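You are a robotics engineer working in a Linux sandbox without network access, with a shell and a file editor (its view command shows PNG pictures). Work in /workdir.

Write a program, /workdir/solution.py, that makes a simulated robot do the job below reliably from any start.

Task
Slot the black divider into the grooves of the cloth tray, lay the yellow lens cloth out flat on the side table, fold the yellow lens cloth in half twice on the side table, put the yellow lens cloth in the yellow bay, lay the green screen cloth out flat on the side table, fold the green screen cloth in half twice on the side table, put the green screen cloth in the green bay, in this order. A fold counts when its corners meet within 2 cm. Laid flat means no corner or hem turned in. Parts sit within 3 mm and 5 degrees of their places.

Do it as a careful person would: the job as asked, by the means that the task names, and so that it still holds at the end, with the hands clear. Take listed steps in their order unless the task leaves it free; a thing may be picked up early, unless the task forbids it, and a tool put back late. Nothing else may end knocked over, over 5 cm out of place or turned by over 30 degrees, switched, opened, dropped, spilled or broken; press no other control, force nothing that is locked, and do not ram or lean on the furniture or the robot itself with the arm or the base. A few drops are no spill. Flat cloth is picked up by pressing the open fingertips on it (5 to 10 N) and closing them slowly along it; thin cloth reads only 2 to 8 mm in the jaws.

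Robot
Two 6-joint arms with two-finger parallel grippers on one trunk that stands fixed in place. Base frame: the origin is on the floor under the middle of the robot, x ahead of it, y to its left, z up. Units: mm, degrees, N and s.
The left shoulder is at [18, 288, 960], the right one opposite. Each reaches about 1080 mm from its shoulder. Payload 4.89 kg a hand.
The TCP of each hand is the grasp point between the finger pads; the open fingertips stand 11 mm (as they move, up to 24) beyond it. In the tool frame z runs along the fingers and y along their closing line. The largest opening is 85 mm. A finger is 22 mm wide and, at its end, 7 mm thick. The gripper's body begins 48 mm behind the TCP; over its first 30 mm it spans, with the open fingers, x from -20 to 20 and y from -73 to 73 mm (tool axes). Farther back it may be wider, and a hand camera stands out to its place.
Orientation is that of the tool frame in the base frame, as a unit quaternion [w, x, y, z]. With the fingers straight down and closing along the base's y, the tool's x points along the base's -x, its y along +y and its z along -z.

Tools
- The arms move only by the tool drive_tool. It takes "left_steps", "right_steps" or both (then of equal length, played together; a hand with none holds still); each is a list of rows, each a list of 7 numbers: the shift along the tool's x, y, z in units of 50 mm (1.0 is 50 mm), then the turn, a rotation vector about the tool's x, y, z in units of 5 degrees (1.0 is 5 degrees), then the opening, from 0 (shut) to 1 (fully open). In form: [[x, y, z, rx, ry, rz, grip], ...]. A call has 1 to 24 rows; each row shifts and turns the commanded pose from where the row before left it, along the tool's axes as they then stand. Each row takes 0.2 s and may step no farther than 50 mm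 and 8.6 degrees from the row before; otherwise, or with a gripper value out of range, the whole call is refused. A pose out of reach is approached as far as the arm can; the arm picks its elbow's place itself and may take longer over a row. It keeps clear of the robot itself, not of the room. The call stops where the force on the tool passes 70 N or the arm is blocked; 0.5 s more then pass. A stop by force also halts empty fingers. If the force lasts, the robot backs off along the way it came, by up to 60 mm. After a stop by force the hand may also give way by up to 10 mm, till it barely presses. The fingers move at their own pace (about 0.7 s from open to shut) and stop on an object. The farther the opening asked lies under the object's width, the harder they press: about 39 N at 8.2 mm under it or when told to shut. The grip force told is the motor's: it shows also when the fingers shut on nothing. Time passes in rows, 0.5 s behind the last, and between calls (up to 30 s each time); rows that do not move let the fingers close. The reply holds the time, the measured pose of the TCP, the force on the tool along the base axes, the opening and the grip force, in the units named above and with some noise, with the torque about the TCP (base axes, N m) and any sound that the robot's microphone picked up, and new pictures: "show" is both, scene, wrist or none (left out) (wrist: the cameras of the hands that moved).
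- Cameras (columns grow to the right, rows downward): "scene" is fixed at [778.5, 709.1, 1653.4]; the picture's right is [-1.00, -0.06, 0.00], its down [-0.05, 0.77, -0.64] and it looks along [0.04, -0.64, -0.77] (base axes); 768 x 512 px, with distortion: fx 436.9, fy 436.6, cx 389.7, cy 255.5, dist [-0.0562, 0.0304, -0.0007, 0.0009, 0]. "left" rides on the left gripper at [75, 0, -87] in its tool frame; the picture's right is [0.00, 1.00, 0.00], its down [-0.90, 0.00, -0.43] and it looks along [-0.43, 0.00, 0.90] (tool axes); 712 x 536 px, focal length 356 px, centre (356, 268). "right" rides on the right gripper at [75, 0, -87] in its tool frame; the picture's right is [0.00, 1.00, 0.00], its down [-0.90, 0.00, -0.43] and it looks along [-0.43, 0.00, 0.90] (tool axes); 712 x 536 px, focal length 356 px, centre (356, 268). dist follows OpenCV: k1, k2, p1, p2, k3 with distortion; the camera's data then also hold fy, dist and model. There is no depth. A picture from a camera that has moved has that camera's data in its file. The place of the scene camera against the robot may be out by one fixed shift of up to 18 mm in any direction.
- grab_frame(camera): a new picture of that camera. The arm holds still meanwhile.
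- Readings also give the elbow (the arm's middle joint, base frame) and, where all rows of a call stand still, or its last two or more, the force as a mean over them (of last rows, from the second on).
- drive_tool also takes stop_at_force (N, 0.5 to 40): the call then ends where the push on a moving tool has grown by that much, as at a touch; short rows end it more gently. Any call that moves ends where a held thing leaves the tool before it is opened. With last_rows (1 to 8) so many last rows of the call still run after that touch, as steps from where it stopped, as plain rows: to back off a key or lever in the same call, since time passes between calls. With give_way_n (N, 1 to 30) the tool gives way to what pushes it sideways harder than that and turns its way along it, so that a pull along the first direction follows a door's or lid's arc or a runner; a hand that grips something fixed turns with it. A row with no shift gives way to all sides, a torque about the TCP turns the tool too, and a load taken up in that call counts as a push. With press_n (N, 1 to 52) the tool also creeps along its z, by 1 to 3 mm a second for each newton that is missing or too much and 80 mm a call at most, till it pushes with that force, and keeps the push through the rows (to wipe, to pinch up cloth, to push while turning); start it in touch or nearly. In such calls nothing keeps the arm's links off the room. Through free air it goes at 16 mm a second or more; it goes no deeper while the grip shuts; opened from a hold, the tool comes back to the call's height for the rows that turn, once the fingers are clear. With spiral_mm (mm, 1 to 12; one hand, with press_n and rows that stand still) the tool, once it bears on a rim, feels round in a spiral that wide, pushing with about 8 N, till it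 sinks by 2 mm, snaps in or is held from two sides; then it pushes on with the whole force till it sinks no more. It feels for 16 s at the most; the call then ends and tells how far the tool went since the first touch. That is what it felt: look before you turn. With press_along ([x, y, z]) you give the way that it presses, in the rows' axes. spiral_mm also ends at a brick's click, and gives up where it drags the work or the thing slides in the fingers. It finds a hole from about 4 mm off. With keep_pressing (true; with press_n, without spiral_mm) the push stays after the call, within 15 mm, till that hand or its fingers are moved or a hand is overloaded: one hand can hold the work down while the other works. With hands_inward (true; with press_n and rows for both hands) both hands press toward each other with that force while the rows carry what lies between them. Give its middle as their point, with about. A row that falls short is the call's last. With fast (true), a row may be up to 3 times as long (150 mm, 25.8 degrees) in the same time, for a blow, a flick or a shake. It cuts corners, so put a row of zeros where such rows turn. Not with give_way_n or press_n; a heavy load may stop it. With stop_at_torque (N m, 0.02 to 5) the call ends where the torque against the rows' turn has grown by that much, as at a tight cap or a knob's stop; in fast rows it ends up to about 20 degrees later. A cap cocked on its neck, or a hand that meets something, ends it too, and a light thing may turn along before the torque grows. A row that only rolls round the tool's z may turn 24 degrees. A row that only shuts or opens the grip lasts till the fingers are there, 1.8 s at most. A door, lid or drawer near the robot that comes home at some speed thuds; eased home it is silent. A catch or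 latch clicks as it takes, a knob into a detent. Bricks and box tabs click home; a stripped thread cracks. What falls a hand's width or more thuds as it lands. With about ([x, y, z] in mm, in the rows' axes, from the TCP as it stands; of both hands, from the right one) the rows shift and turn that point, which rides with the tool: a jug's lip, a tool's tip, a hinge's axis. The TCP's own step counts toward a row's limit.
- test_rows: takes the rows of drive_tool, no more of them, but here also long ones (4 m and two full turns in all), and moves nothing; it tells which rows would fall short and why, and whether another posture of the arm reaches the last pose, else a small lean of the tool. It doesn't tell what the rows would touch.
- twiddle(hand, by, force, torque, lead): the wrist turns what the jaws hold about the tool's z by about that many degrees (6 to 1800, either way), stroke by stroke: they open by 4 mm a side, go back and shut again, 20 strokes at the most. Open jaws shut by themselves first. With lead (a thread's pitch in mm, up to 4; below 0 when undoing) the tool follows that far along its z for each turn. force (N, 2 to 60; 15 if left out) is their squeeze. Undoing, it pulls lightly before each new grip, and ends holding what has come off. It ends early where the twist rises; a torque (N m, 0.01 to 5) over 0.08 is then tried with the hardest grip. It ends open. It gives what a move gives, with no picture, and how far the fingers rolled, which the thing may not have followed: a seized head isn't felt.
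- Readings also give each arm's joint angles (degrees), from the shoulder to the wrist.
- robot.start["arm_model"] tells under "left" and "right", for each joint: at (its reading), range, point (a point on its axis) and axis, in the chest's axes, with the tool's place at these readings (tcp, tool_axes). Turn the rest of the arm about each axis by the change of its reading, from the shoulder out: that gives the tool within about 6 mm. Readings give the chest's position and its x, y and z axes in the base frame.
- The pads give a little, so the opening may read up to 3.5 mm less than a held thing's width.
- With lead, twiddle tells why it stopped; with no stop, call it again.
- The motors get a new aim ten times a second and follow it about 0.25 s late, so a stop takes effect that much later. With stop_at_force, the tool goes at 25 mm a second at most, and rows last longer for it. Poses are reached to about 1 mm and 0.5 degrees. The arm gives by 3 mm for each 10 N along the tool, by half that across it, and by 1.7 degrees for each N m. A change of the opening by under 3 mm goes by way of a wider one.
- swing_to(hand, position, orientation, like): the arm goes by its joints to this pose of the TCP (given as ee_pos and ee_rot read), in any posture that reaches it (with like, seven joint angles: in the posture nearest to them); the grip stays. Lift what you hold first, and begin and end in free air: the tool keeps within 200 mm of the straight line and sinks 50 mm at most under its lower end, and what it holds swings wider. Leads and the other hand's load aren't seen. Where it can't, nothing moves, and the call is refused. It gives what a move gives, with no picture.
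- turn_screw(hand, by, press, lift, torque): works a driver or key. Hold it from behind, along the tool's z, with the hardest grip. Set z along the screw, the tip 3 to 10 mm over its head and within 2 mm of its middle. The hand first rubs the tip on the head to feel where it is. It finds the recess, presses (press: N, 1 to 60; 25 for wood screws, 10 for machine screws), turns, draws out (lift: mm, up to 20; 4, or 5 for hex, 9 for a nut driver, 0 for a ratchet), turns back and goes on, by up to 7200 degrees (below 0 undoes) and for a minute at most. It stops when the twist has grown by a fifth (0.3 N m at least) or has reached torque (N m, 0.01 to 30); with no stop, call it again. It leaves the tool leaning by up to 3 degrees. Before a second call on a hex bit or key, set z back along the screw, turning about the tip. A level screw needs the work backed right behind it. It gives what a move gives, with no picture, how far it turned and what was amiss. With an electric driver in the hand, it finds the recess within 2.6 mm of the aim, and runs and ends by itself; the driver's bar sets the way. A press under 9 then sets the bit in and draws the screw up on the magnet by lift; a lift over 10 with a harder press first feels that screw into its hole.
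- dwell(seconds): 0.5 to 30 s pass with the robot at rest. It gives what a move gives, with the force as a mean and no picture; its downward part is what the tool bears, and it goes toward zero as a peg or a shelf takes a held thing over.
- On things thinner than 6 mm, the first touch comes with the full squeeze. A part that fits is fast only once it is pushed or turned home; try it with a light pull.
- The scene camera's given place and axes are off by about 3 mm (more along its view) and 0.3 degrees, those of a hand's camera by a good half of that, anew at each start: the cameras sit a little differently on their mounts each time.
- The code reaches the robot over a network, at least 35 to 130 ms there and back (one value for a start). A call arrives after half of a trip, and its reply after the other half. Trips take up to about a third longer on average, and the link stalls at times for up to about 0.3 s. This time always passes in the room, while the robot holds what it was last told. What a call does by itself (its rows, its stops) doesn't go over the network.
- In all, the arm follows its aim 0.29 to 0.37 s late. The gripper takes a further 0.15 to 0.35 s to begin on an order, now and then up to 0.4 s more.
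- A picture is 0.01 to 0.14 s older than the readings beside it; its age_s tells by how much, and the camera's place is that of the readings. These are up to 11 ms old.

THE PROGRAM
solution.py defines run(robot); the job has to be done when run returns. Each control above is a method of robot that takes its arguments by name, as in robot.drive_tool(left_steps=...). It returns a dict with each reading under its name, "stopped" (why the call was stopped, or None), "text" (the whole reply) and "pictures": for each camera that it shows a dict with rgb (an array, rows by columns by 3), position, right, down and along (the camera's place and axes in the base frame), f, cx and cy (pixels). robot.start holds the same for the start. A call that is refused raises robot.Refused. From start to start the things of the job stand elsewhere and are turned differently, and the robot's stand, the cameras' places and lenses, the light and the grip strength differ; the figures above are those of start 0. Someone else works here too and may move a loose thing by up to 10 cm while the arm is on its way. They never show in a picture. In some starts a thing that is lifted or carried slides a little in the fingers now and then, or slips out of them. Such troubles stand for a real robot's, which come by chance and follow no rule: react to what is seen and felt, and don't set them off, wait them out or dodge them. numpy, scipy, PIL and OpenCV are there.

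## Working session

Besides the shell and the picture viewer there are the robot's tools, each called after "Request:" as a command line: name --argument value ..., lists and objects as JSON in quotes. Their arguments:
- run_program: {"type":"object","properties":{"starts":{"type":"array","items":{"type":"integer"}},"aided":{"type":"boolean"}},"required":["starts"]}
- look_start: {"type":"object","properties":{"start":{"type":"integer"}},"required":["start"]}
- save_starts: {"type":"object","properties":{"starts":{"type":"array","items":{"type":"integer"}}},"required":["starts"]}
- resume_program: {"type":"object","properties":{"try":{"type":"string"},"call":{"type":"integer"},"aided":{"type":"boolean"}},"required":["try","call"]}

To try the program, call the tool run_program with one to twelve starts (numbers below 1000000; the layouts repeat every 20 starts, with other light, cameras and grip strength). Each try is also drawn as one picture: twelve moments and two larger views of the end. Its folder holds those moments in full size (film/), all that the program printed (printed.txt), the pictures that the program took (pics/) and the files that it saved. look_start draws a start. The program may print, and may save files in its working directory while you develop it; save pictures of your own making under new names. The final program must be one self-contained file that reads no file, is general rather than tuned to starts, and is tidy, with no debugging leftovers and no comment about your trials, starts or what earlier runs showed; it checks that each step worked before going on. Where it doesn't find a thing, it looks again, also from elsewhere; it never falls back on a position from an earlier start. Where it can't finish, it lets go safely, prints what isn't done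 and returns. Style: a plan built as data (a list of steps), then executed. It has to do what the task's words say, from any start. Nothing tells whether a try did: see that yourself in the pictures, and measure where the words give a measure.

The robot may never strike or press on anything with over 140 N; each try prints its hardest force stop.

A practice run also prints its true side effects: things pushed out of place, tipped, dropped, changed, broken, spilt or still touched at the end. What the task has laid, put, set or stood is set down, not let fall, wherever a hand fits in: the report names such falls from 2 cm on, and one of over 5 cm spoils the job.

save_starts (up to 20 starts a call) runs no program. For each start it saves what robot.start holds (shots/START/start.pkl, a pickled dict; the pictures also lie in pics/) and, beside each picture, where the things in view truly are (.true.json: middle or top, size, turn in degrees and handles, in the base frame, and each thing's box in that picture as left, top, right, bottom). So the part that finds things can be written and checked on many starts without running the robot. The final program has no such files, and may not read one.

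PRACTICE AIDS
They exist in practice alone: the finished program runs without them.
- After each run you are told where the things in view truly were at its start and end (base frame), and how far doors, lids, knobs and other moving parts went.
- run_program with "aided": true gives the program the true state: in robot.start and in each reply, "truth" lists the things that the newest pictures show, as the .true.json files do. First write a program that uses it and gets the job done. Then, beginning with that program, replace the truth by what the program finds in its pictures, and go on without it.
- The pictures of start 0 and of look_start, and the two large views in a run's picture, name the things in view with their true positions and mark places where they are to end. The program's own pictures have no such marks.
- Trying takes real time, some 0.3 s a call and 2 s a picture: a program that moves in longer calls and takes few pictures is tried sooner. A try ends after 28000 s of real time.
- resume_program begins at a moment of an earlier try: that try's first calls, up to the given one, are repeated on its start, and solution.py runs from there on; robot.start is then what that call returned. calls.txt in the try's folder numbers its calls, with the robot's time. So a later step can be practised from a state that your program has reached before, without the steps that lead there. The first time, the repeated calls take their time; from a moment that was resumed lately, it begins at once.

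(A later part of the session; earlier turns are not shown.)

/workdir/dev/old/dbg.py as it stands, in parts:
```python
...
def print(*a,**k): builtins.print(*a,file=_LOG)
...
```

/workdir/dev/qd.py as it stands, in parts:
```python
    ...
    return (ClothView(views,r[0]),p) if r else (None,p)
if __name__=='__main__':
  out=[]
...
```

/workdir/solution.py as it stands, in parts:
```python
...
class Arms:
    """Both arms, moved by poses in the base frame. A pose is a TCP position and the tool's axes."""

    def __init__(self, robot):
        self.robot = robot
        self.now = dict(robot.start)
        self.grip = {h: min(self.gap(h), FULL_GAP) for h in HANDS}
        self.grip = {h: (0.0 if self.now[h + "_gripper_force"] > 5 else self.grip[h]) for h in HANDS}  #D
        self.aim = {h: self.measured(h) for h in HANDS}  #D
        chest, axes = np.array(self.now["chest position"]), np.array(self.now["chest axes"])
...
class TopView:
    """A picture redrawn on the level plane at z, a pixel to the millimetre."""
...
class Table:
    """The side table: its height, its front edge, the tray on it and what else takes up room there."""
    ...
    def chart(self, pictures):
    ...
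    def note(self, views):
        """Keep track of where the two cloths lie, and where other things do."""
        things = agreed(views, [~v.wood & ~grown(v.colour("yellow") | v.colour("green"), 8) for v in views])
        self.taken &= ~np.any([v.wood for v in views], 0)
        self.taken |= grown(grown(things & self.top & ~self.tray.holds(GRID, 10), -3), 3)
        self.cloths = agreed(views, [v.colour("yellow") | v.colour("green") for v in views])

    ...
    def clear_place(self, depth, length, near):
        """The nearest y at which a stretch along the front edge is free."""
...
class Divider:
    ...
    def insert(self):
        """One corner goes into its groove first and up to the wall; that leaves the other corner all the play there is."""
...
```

View /tmp/a.png

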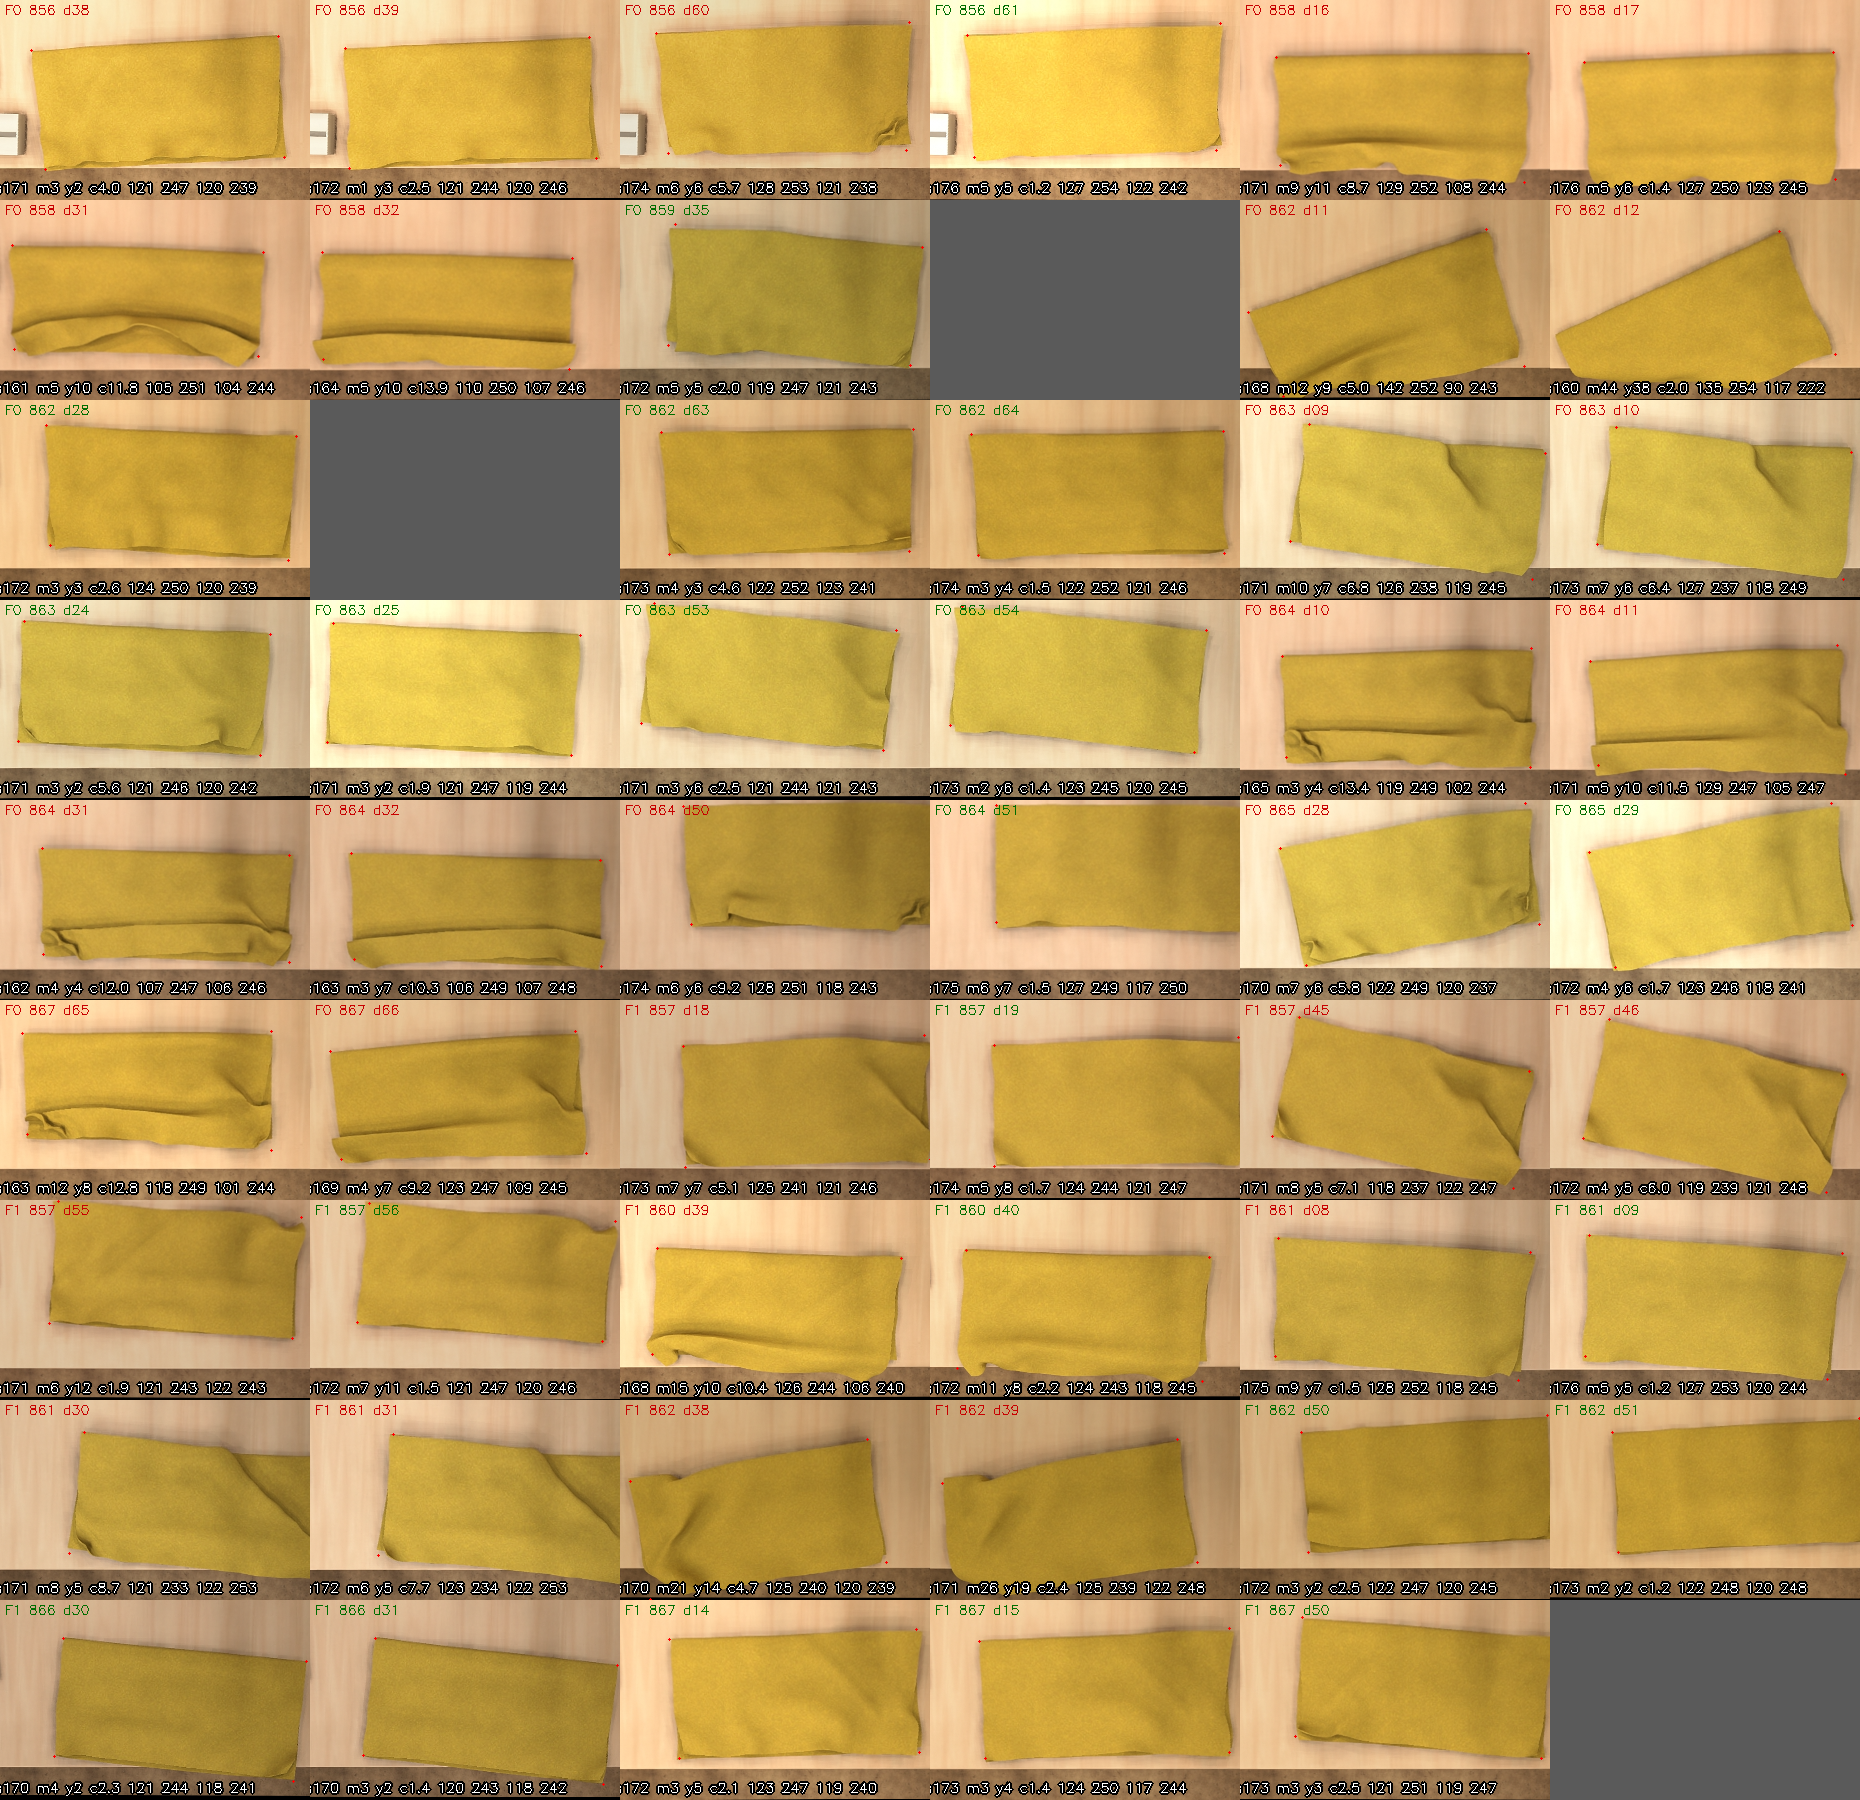

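View /tmp/b.png

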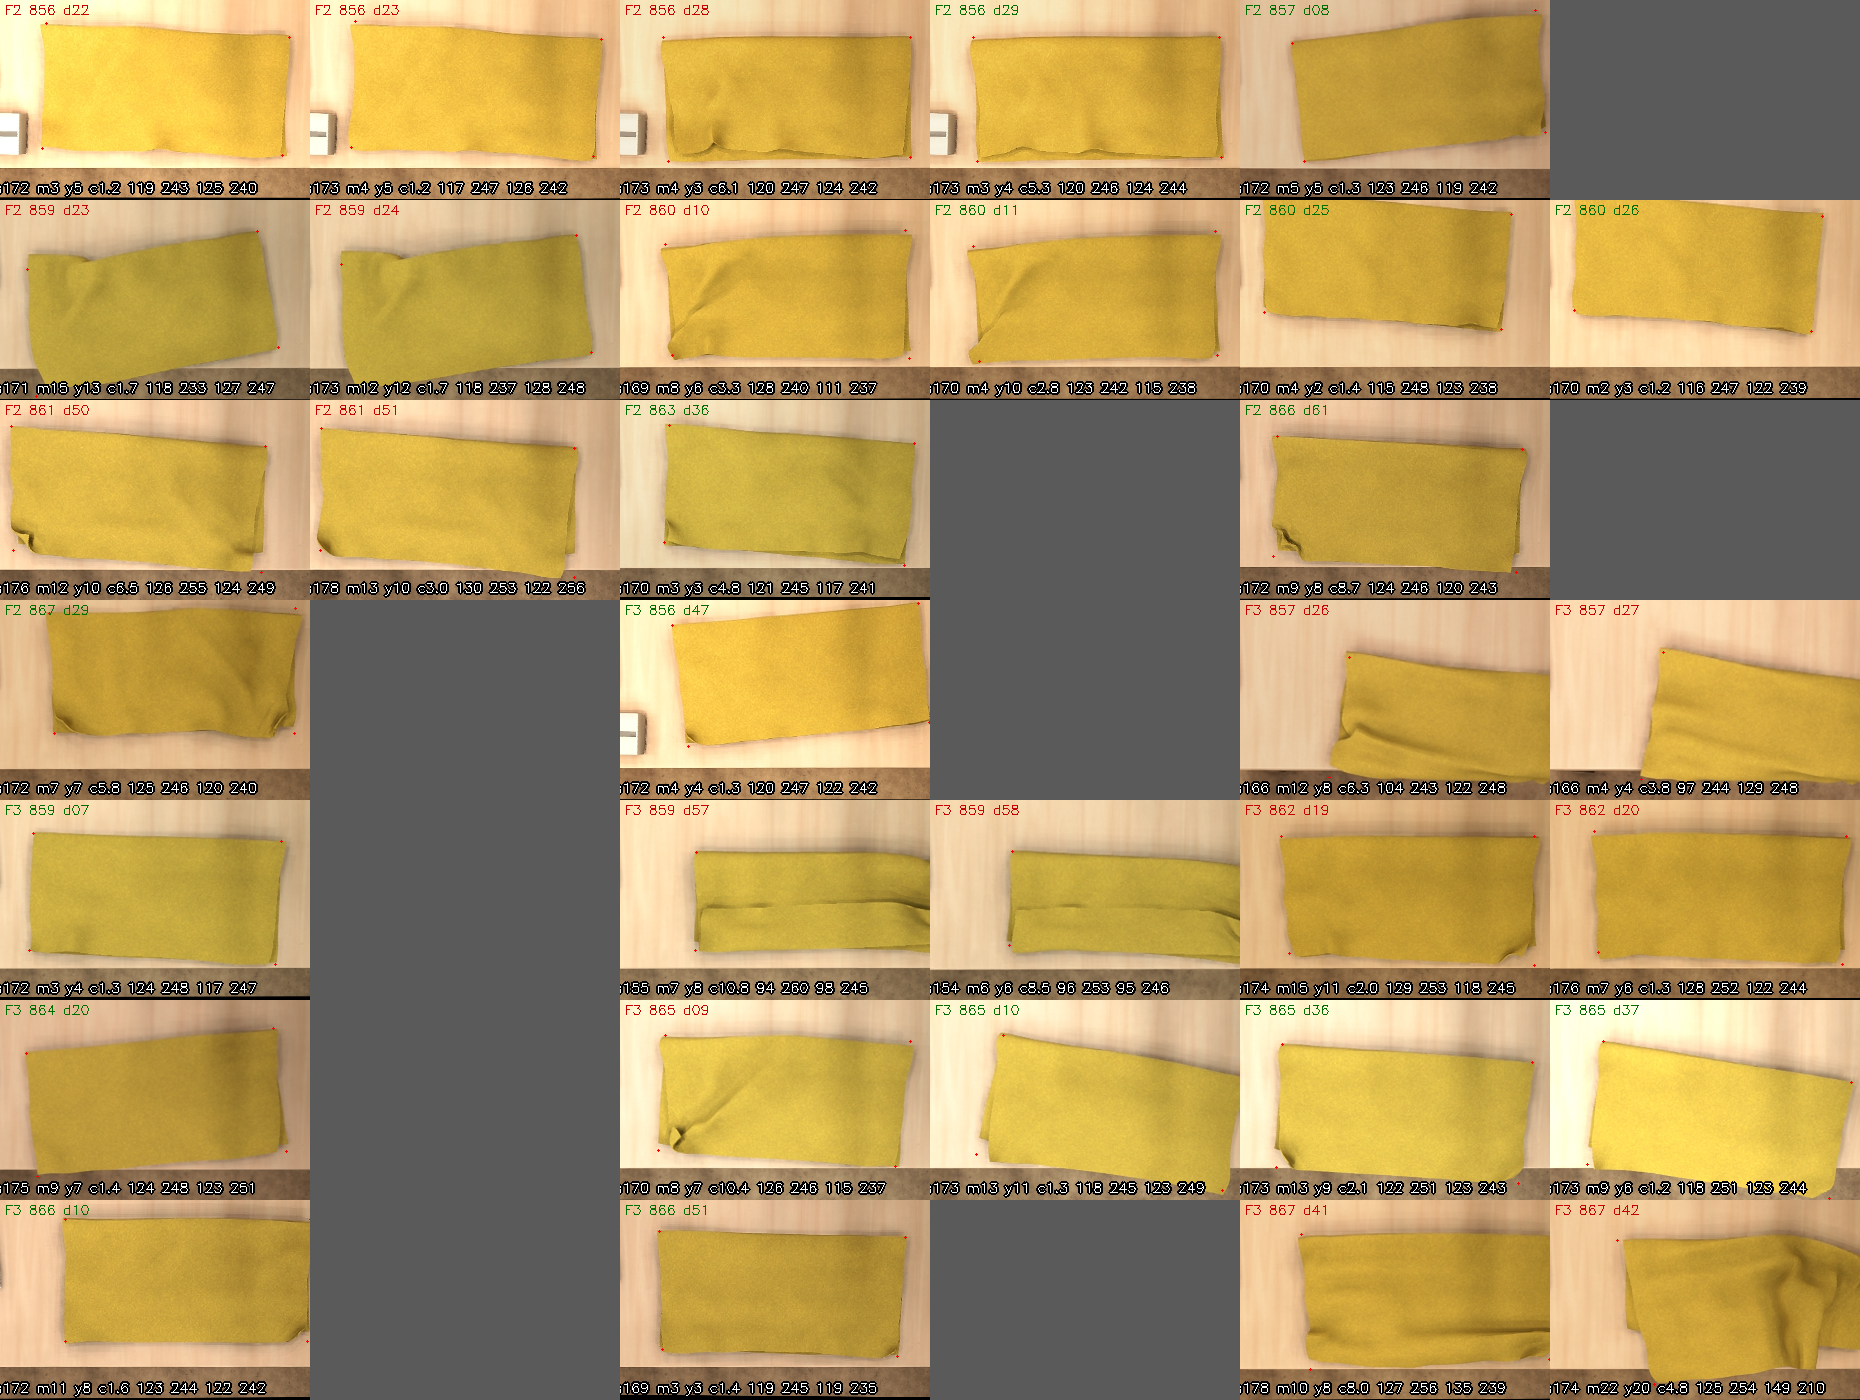

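```bash
cd /workdir; grep -h "^STAND\|^TABLE" runs/030_start856/log.txt | cut -c1-150; for d in runs/0{26,28,29,30}_*; do echo -n "${d: -3} "; grep "^STAND" $d/log.txt | sed -n 2p | grep -o "middle=array([^)]*)" | tr -d '\n' | cut -c14-45 | tr '\n' ' '; done; echo; cat > dev/t31.py <<'E'
import sys,glob,re,cv2,numpy as np
ims=[]
for d in sorted(glob.glob('runs/%s_*'%sys.argv[1])):
    L=open(d+'/log.txt').read().split('\n'); tag=None; G=''
    for i,l in enumerate(L):
        p=l.split()
        if l.startswith('VARY G'): G=p[1]
        if l.startswith('VARY S'): G+=p[1]
        if l.startswith('PINCH fold_across'): tag=G+' '+' '.join(re.findall(r'[\d.]+',l))
        if tag and p[:1]==['view'] and p[2] in('half','quarter'):
            f=glob.glob(d+'/%s_%s*'%(p[1],p[2]))[0]
            im=cv2.imread(f)[20:,10:320].copy(); cv2.putText(im,'%s %s %s'%(d[-3:],p[1],tag),(4,14),0,.45,(0,0,200),1); ims.append(im); tag=None
n=6; ims+=[ims[0]*0]*(-len(ims)%n)
cv2.imwrite(sys.argv[2],np.vstack([np.hstack(ims[i:i+n]) for i in range(0,len(ims),n)]))
E
python dev/t31.py 030 /tmp/a.png
```

```text
TABLE z 742.0 edge 609.5 spot -64 Box(middle=array([ 820.25      , -462.49996948]), way=array([1.00000000e+00, 3.57977456e-07]), length=340.0, width=1
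TABLE z 739.9 edge 609.5 spot -63 Box(middle=array([ 821.25, -463.75]), way=array([0.99999575, 0.00291544]), length=340.0, width=168.0)
STAND Box(middle=array([ 736.54370117, -210.00083923]), way=array([0.01941362, 0.99981154]), length=161.06692504882812, width=5.795212268829346)
STAND Box(middle=array([647.36303711, 155.00094604]), way=array([0.0068492 , 0.99997654]), length=161.0167999267578, width=5.3560614585876465)
STAND Box(middle=array([646.26538086, 161.49169922]), way=array([0.03123473, 0.99951208]), length=160.17230224609375, width=5.997560501098633)
STAND Box(middle=array([ 736.04345703, -207.00091553]), way=array([0.02173408, 0.99976379]), length=161.0926055908203, width=5.9118828773498535)
820 [648.5, 322. ]) 821 [645.5, 322.5]) 822 [646.75006104, 318.00201416]) 823 [645.5, 321. ]) 824 [645.57843018, 321.00076294]) 825 [648.5, 317.5]) 826 [647.48883057, 320.00543213]) 827 [651.83728027, 320.50128174]) 828 [648., 323.]) 829 [649.5, 377. ]) 830 [641.5, 381.5]) 831 [648.43066406, 168.50527954]) 832 [645.5, 321. ]) 833 [648.93041992, 323.50088501]) 834 [651.21374512, 322.00216675]) 835 [648., 319.]) 836 [649. , 322.5]) 837 [642.95806885, 325.49966431]) 838 [644.5, 324.5]) 839 [649.53137207, 322.00488281]) 840 [647.5, 321.5]) 841 [648.5, 325. ]) 842 [646.99993896, 320.        ]) 843 [645. , 319.5]) 844 [646.5, 321.5]) 845 [642.5, 321. ]) 846 [644.77111816, 321.00653076]) 847 [648.7444458 , 322.50909424]) 848 [648.85357666, 325.00146484]) 849 [640.90002441, 312.49856567]) 850 [649. , 318.5]) 851 [648.14221191, 317.49160767]) 852 [646.99993896, 320.5       ]) 853 [649., 320.]) 854 [645.51690674, 171.00543213]) 855 [648.36767578, 320.00302124]) 856 [647.36303711, 155.00094604]) 857 [650.99993896, 322.        ]) 858 [647.5, 320. ]) 859 [649.7442627, 321.4972229]) 860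 [649.5, 320.5]) 861 [638.88464355, 319.50680542]) 862 [649.79504395, 320.50650024]) 863 [648.77612305, 321.99420166]) 864 [644.5, 324.5]) 865 [646.84350586, 322.99880981]) 866 [646.01593018, 318.00018311]) 867 [647.36126709, 318.99371338]) 
```

View /tmp/a.png

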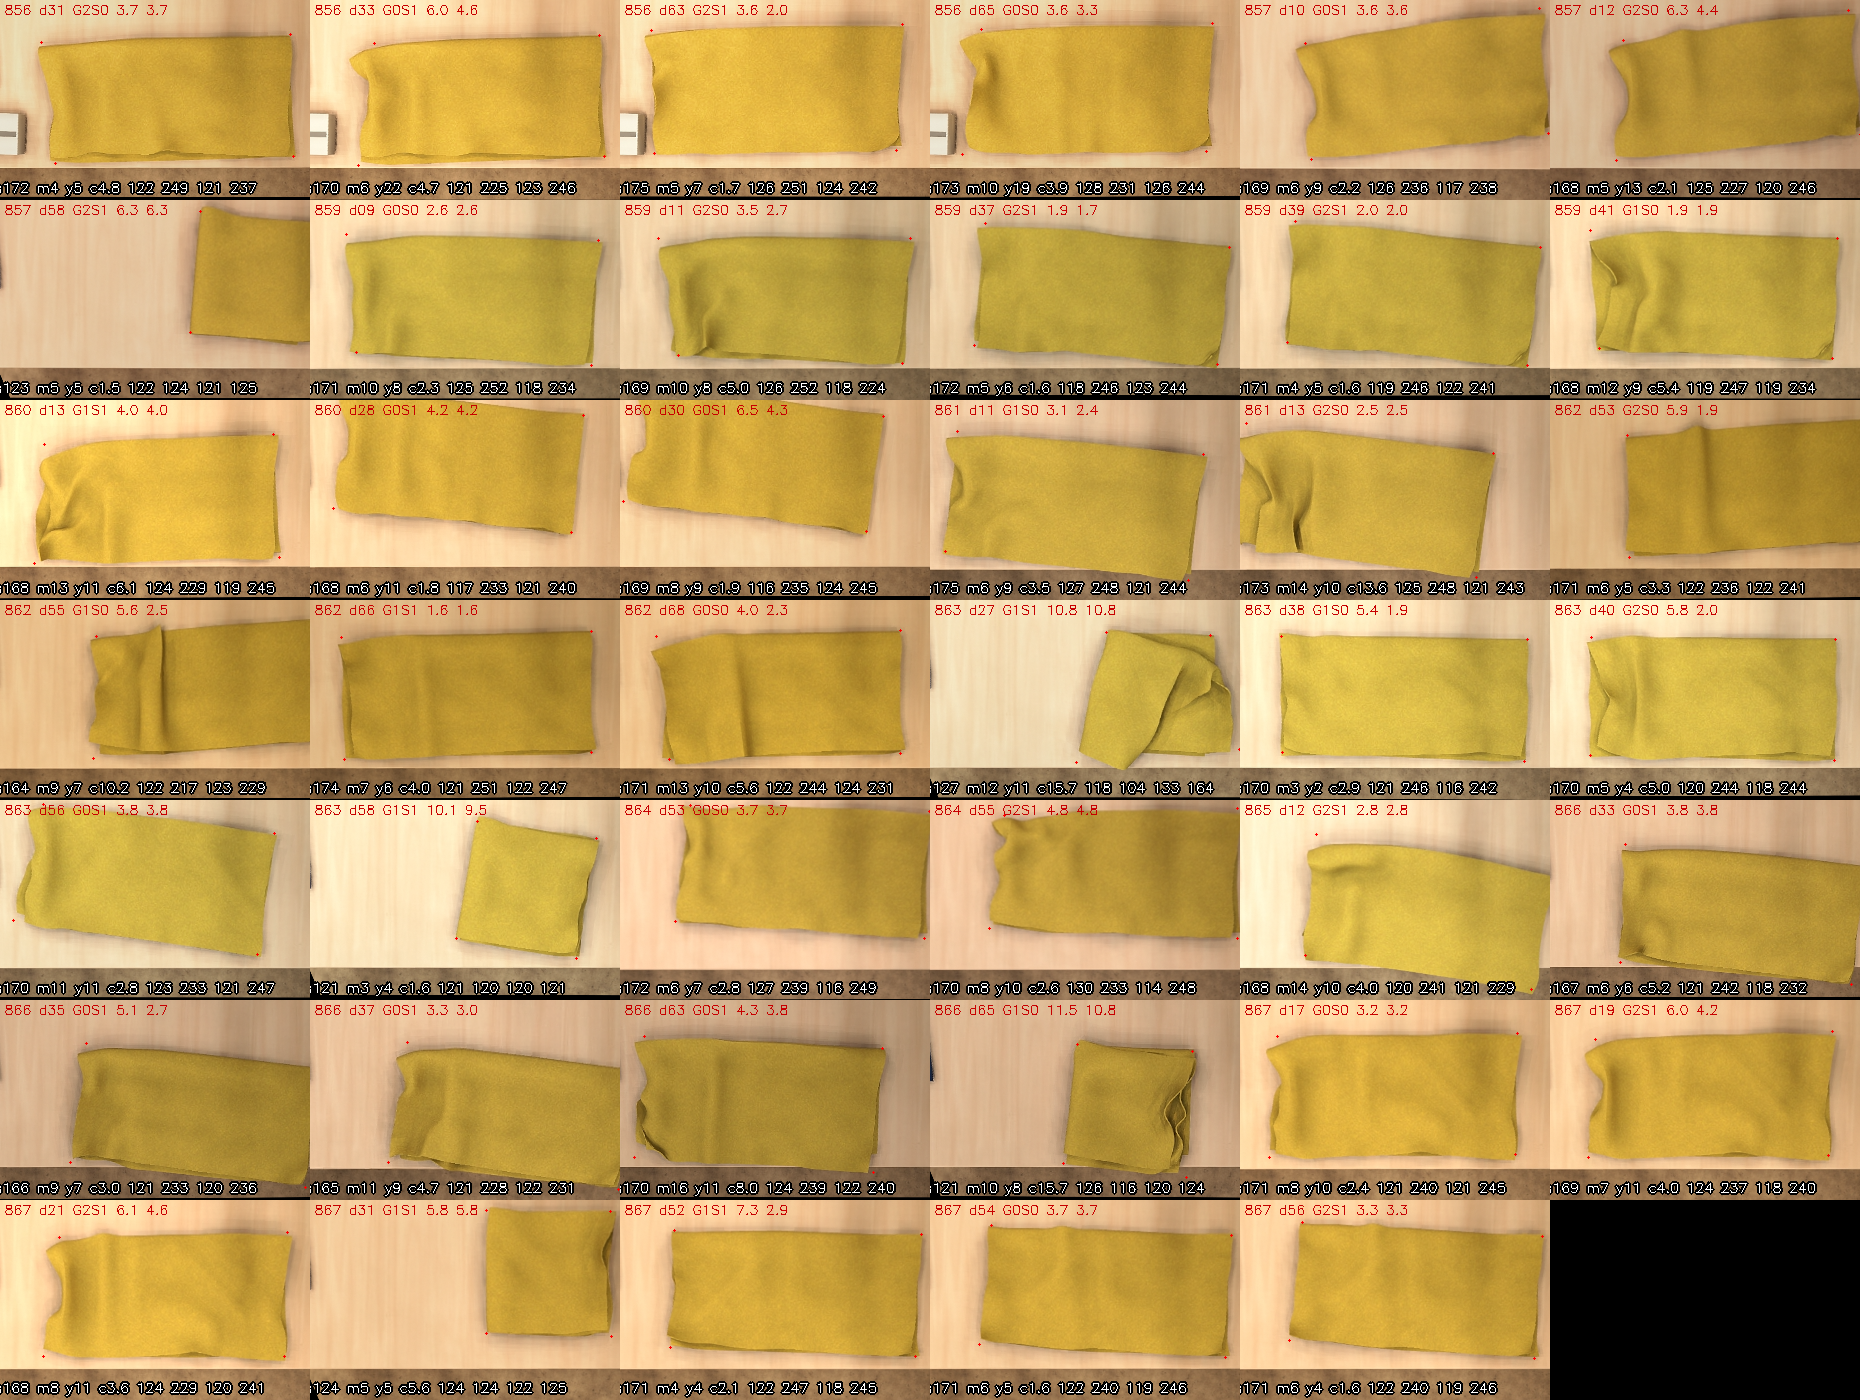

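```bash
cd /workdir; cat dev/g2.py; python dev/g2.py /tmp/a.png 016 017 018 026 028 2>&1 | tail -3; ls runs | cut -c1-3 | uniq | tr '\n' ' '
```

```text
import sys,glob,re,cv2,pickle,numpy as np
sys.path.insert(0,'.'); from solution import *
items=[]
for d in sorted(sum([glob.glob('runs/%s_*'%b) for b in sys.argv[2:]],[])):
    L=open(d+'/log.txt').read().split('\n')
    for i,l in enumerate(L):
        if l.startswith('PINCH fold_across'):
            g=float(re.findall(r', ([\d.]+)\)',l)[0]); v=next(x for x in L[i::-1] if ' half side' in x); n=v.split()[1][1:]
            p=pickle.load(open('%s/v%s_half.pkl'%(d,n),'rb')); mid=np.array(eval(re.search(r'mid (\[.*?\])',v).group(1)))+(0,85); s=1.5
            a,b=np.meshgrid(np.arange(72,-72,-1/s),np.arange(52,-52,-1/s),indexing='ij')
            im=sample(p['pictures'][0],np.dstack([mid[0]+a,mid[1]+b,np.full(a.shape,p['z']+3.5)]))[0][:,:,::-1].astype(np.float32)
            im=np.clip(im+1.5*(im-cv2.GaussianBlur(im,(0,0),6)),0,255).astype(np.uint8).copy()
            cv2.putText(im,'%s/%s %s%.1f'%(d[-3:],n,l.split("'")[1],g),(2,12),0,.45,(200,0,0),1); items.append((g,im))
            print(g,d[-3:],n,' | '.join(re.sub(r'.*[LR]\[\d+\] (\[.*?\]) e\d+ (F.*?\]) g([\d.]+).*',r'\1 \2 \3',x.split(' R[')[0] if l.split("'")[1]=='l' else x) for x in L[i-3:i-1]))
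items.sort(key=lambda t:t[0]); T=[t[1] for t in items]; c=10
while len(T)%c: T.append(T[0]*0)
cv2.imwrite(sys.argv[1],np.vstack([np.hstack(T[i:i+c]) for i in range(0,len(T),c)]))
6.9 843 28 [671, 88, 762] F[-2.9, 0.6, 7.9] 47.4 | [672, 64, 766] F[-1.1, 1.8, 6.4] 8.4
2.7 843 44 [680, 42, 763] F[-1.7, -0.7, 5.1] 46.4 | [681, 20, 766] F[0.0, 2.1, 8.3] 6.6
2.8 843 63 [709, 27, 763] F[-0.6, -0.2, 4.1] 46.3 | [707, 5, 766] F[0.9, 2.4, 7.8] 6.8
002 003 004 005 006 007 008 009 010 011 012 013 014 015 016 017 018 019 020 021 022 023 024 025 026 027 028 029 030 
```

View /tmp/a.png

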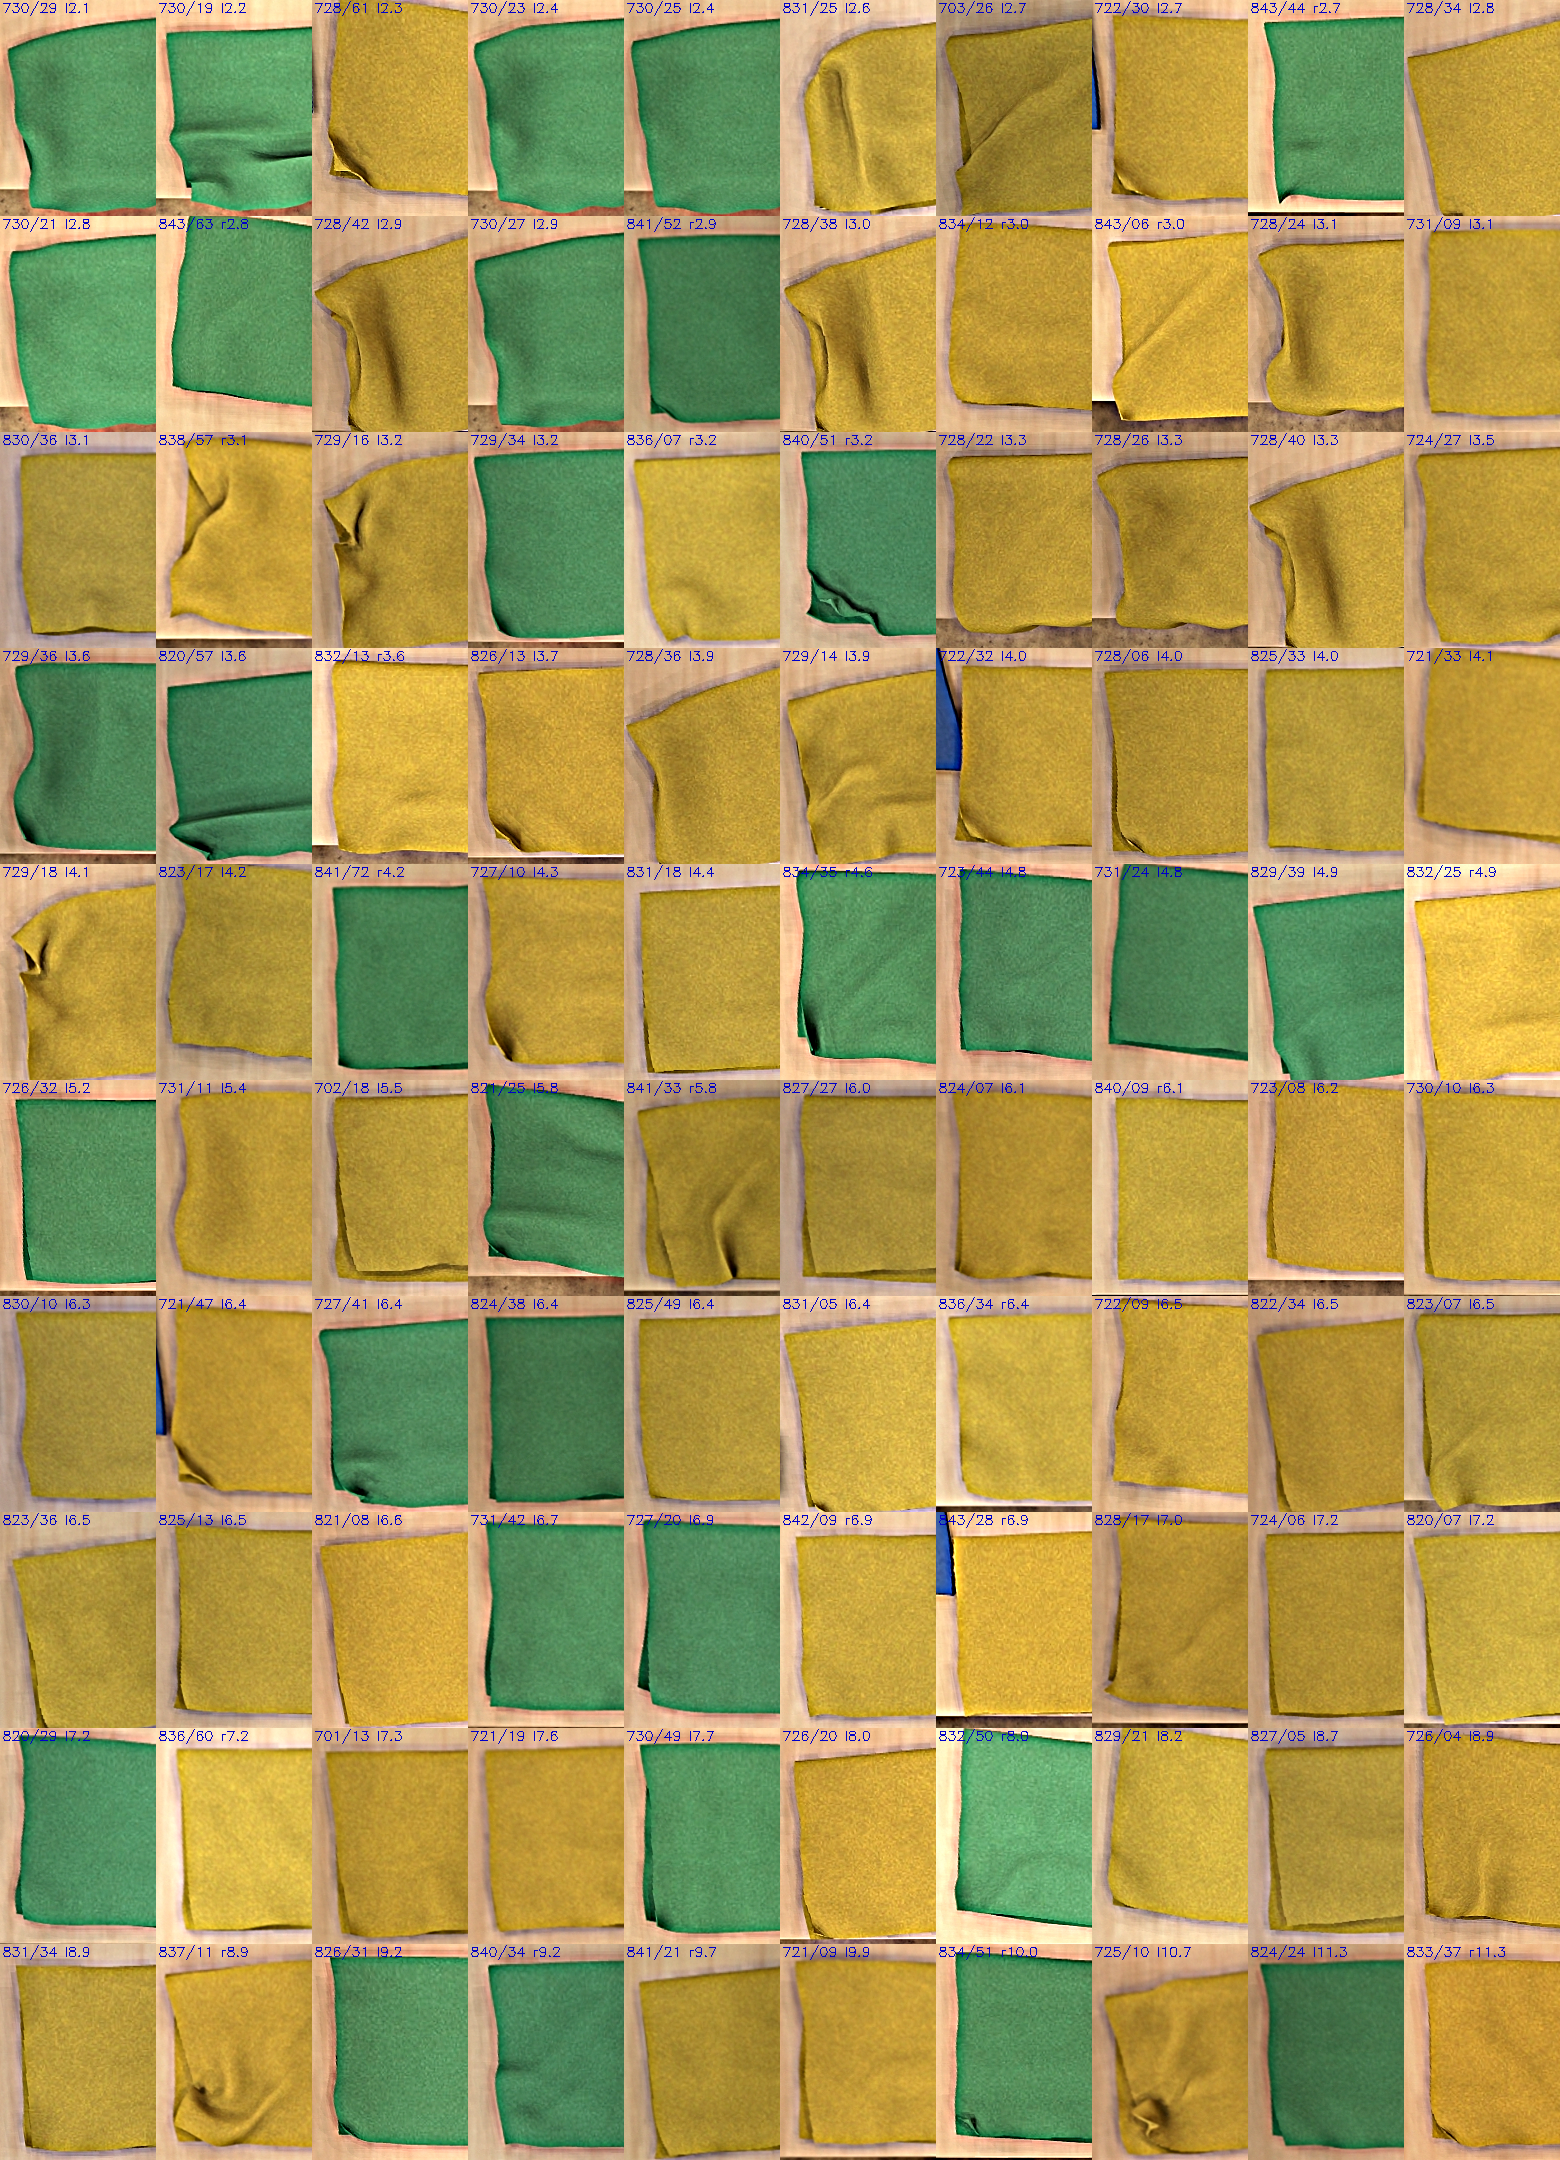

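```bash
cd /workdir; cat > dev/t32.py <<'E'
import sys,glob,re,cv2,numpy as np
items=[]
for d in sorted(sum([glob.glob('runs/%s_*'%b) for b in sys.argv[2:]],[])):
    L=open(d+'/log.txt').read().split('\n'); tag=None
    for i,l in enumerate(L):
        p=l.split()
        if l.startswith('PINCH fold_across'): tag=[float(x) for x in re.findall(r'[\d.]+',l)]
        if l.startswith('SETBACK'): tag=None
        if tag and p[:1]==['view'] and p[2] in('quarter',):
            f=glob.glob(d+'/%s_%s*'%(p[1],p[2]))[0]
            im=cv2.imread(f)[10:200,120:320].copy(); im=cv2.resize(im,None,fx=.8,fy=.8,interpolation=cv2.INTER_AREA); cv2.putText(im,'%s %s %s %s'%(d[-3:],p[1],*tag),(4,14),0,.45,(200,0,0),1); items.append((tag[1],im)); tag=None
ims=[t[1] for t in sorted(items,key=lambda t:t[0])]
n=11; ims+=[ims[0]*0]*(-len(ims)%n)
cv2.imwrite(sys.argv[1],np.vstack([np.hstack(ims[i:i+n]) for i in range(0,len(ims),n)]))
E
python dev/t32.py /tmp/a.png 016 017 018 026 028 029
```

```text
(no output)
```

View /tmp/a.png

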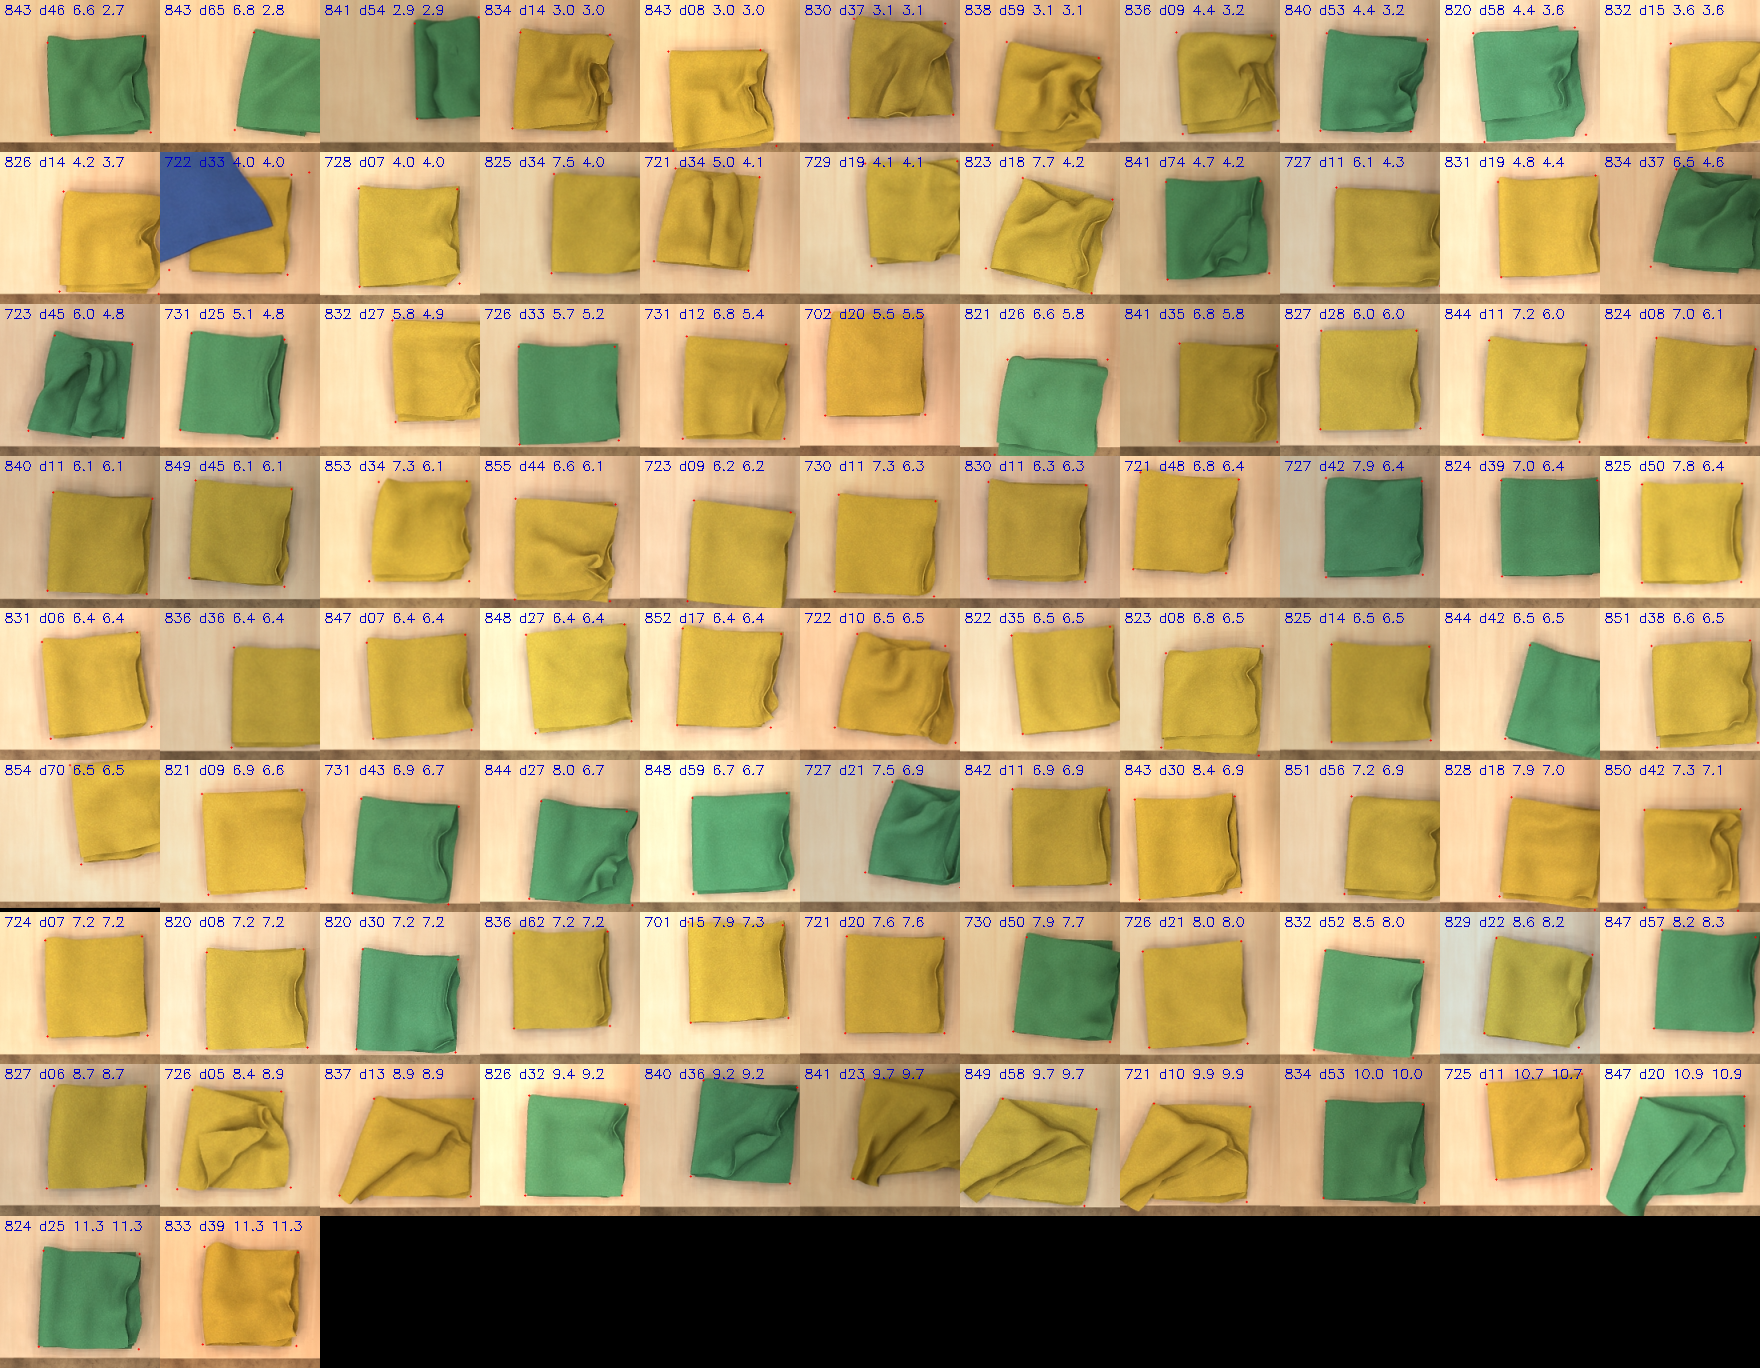

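```bash
cd /workdir; ls runs/030_start856/pics | head -12; cat > dev/pk.py <<'E'
import sys,glob,json; sys.path.insert(0,'.')
import solution; from solution import *
def load(f):
    j=json.load(open(f[:-4]+'.json')); p={k:(np.array(v) if isinstance(v,list) else v) for k,v in j.items()}; p['rgb']=cv2.imread(f)[:,:,::-1].copy(); return p
if __name__=='__main__':
    T=[]
    for d in sys.argv[1:]:
        fs=sorted(glob.glob('runs/%s/pics/*_left.png'%d)); fs=[f for f in fs if glob.glob(f.replace('left','right')) and load(f)['position'][2]>1200][:3]
        t=Table(None); t.z=740.
        for f in fs:
            ps=[load(f),load(f.replace('left','right'))]
            if not hasattr(t,'taken'): t.chart(ps)
            else: t.note([TopView(p,t.z) for p in ps])
            im=TopView(ps[0],t.z).rgb.copy(); im[t.taken]=im[t.taken]//2+np.array([120,0,0],np.uint8); im[~t.top]//=2; im[t.cloths]=im[t.cloths]//2+np.array([0,0,120],np.uint8)
            print(d,f[-14:],t.clear_place(62,200,t.spot+385)); T.append(im[80:400,500:1250][::-1,::-1,::-1])
    T+=[T[0]*0]*(len(T)%2); cv2.imwrite('/tmp/a.png',np.vstack([np.hstack(T[i:i+2]) for i in range(0,len(T),2)]))
E
python dev/pk.py 030_start856 029_start854 026_start831 2>&1 | cut -c1-100
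```

```text
000_left.json
000_left.png
000_right.json
000_right.png
000_scene.json
000_scene.png
001_left.json
001_left.png
001_right.json
001_right.png
009_right.json
009_right.png
TABLE z 740.0 edge 609.5 spot -63 Box(middle=array([ 821.  , -463.75]), way=array([0.99999573, 0.002
030_start856 s/001_left.png 160.0
030_start856 s/014_left.png 159.0
TABLE z 740.0 edge 610.5 spot -66 Box(middle=array([ 822.5, -466. ]), way=array([ 0.99998329, -0.005
029_start854 s/001_left.png 165.0
029_start854 s/014_left.png 170.0
TABLE z 740.0 edge 610.5 spot -63 Box(middle=array([ 822.5, -462. ]), way=array([1., 0.]), length=34
026_start831 s/001_left.png 165.0
026_start831 s/014_left.png 167.0
```

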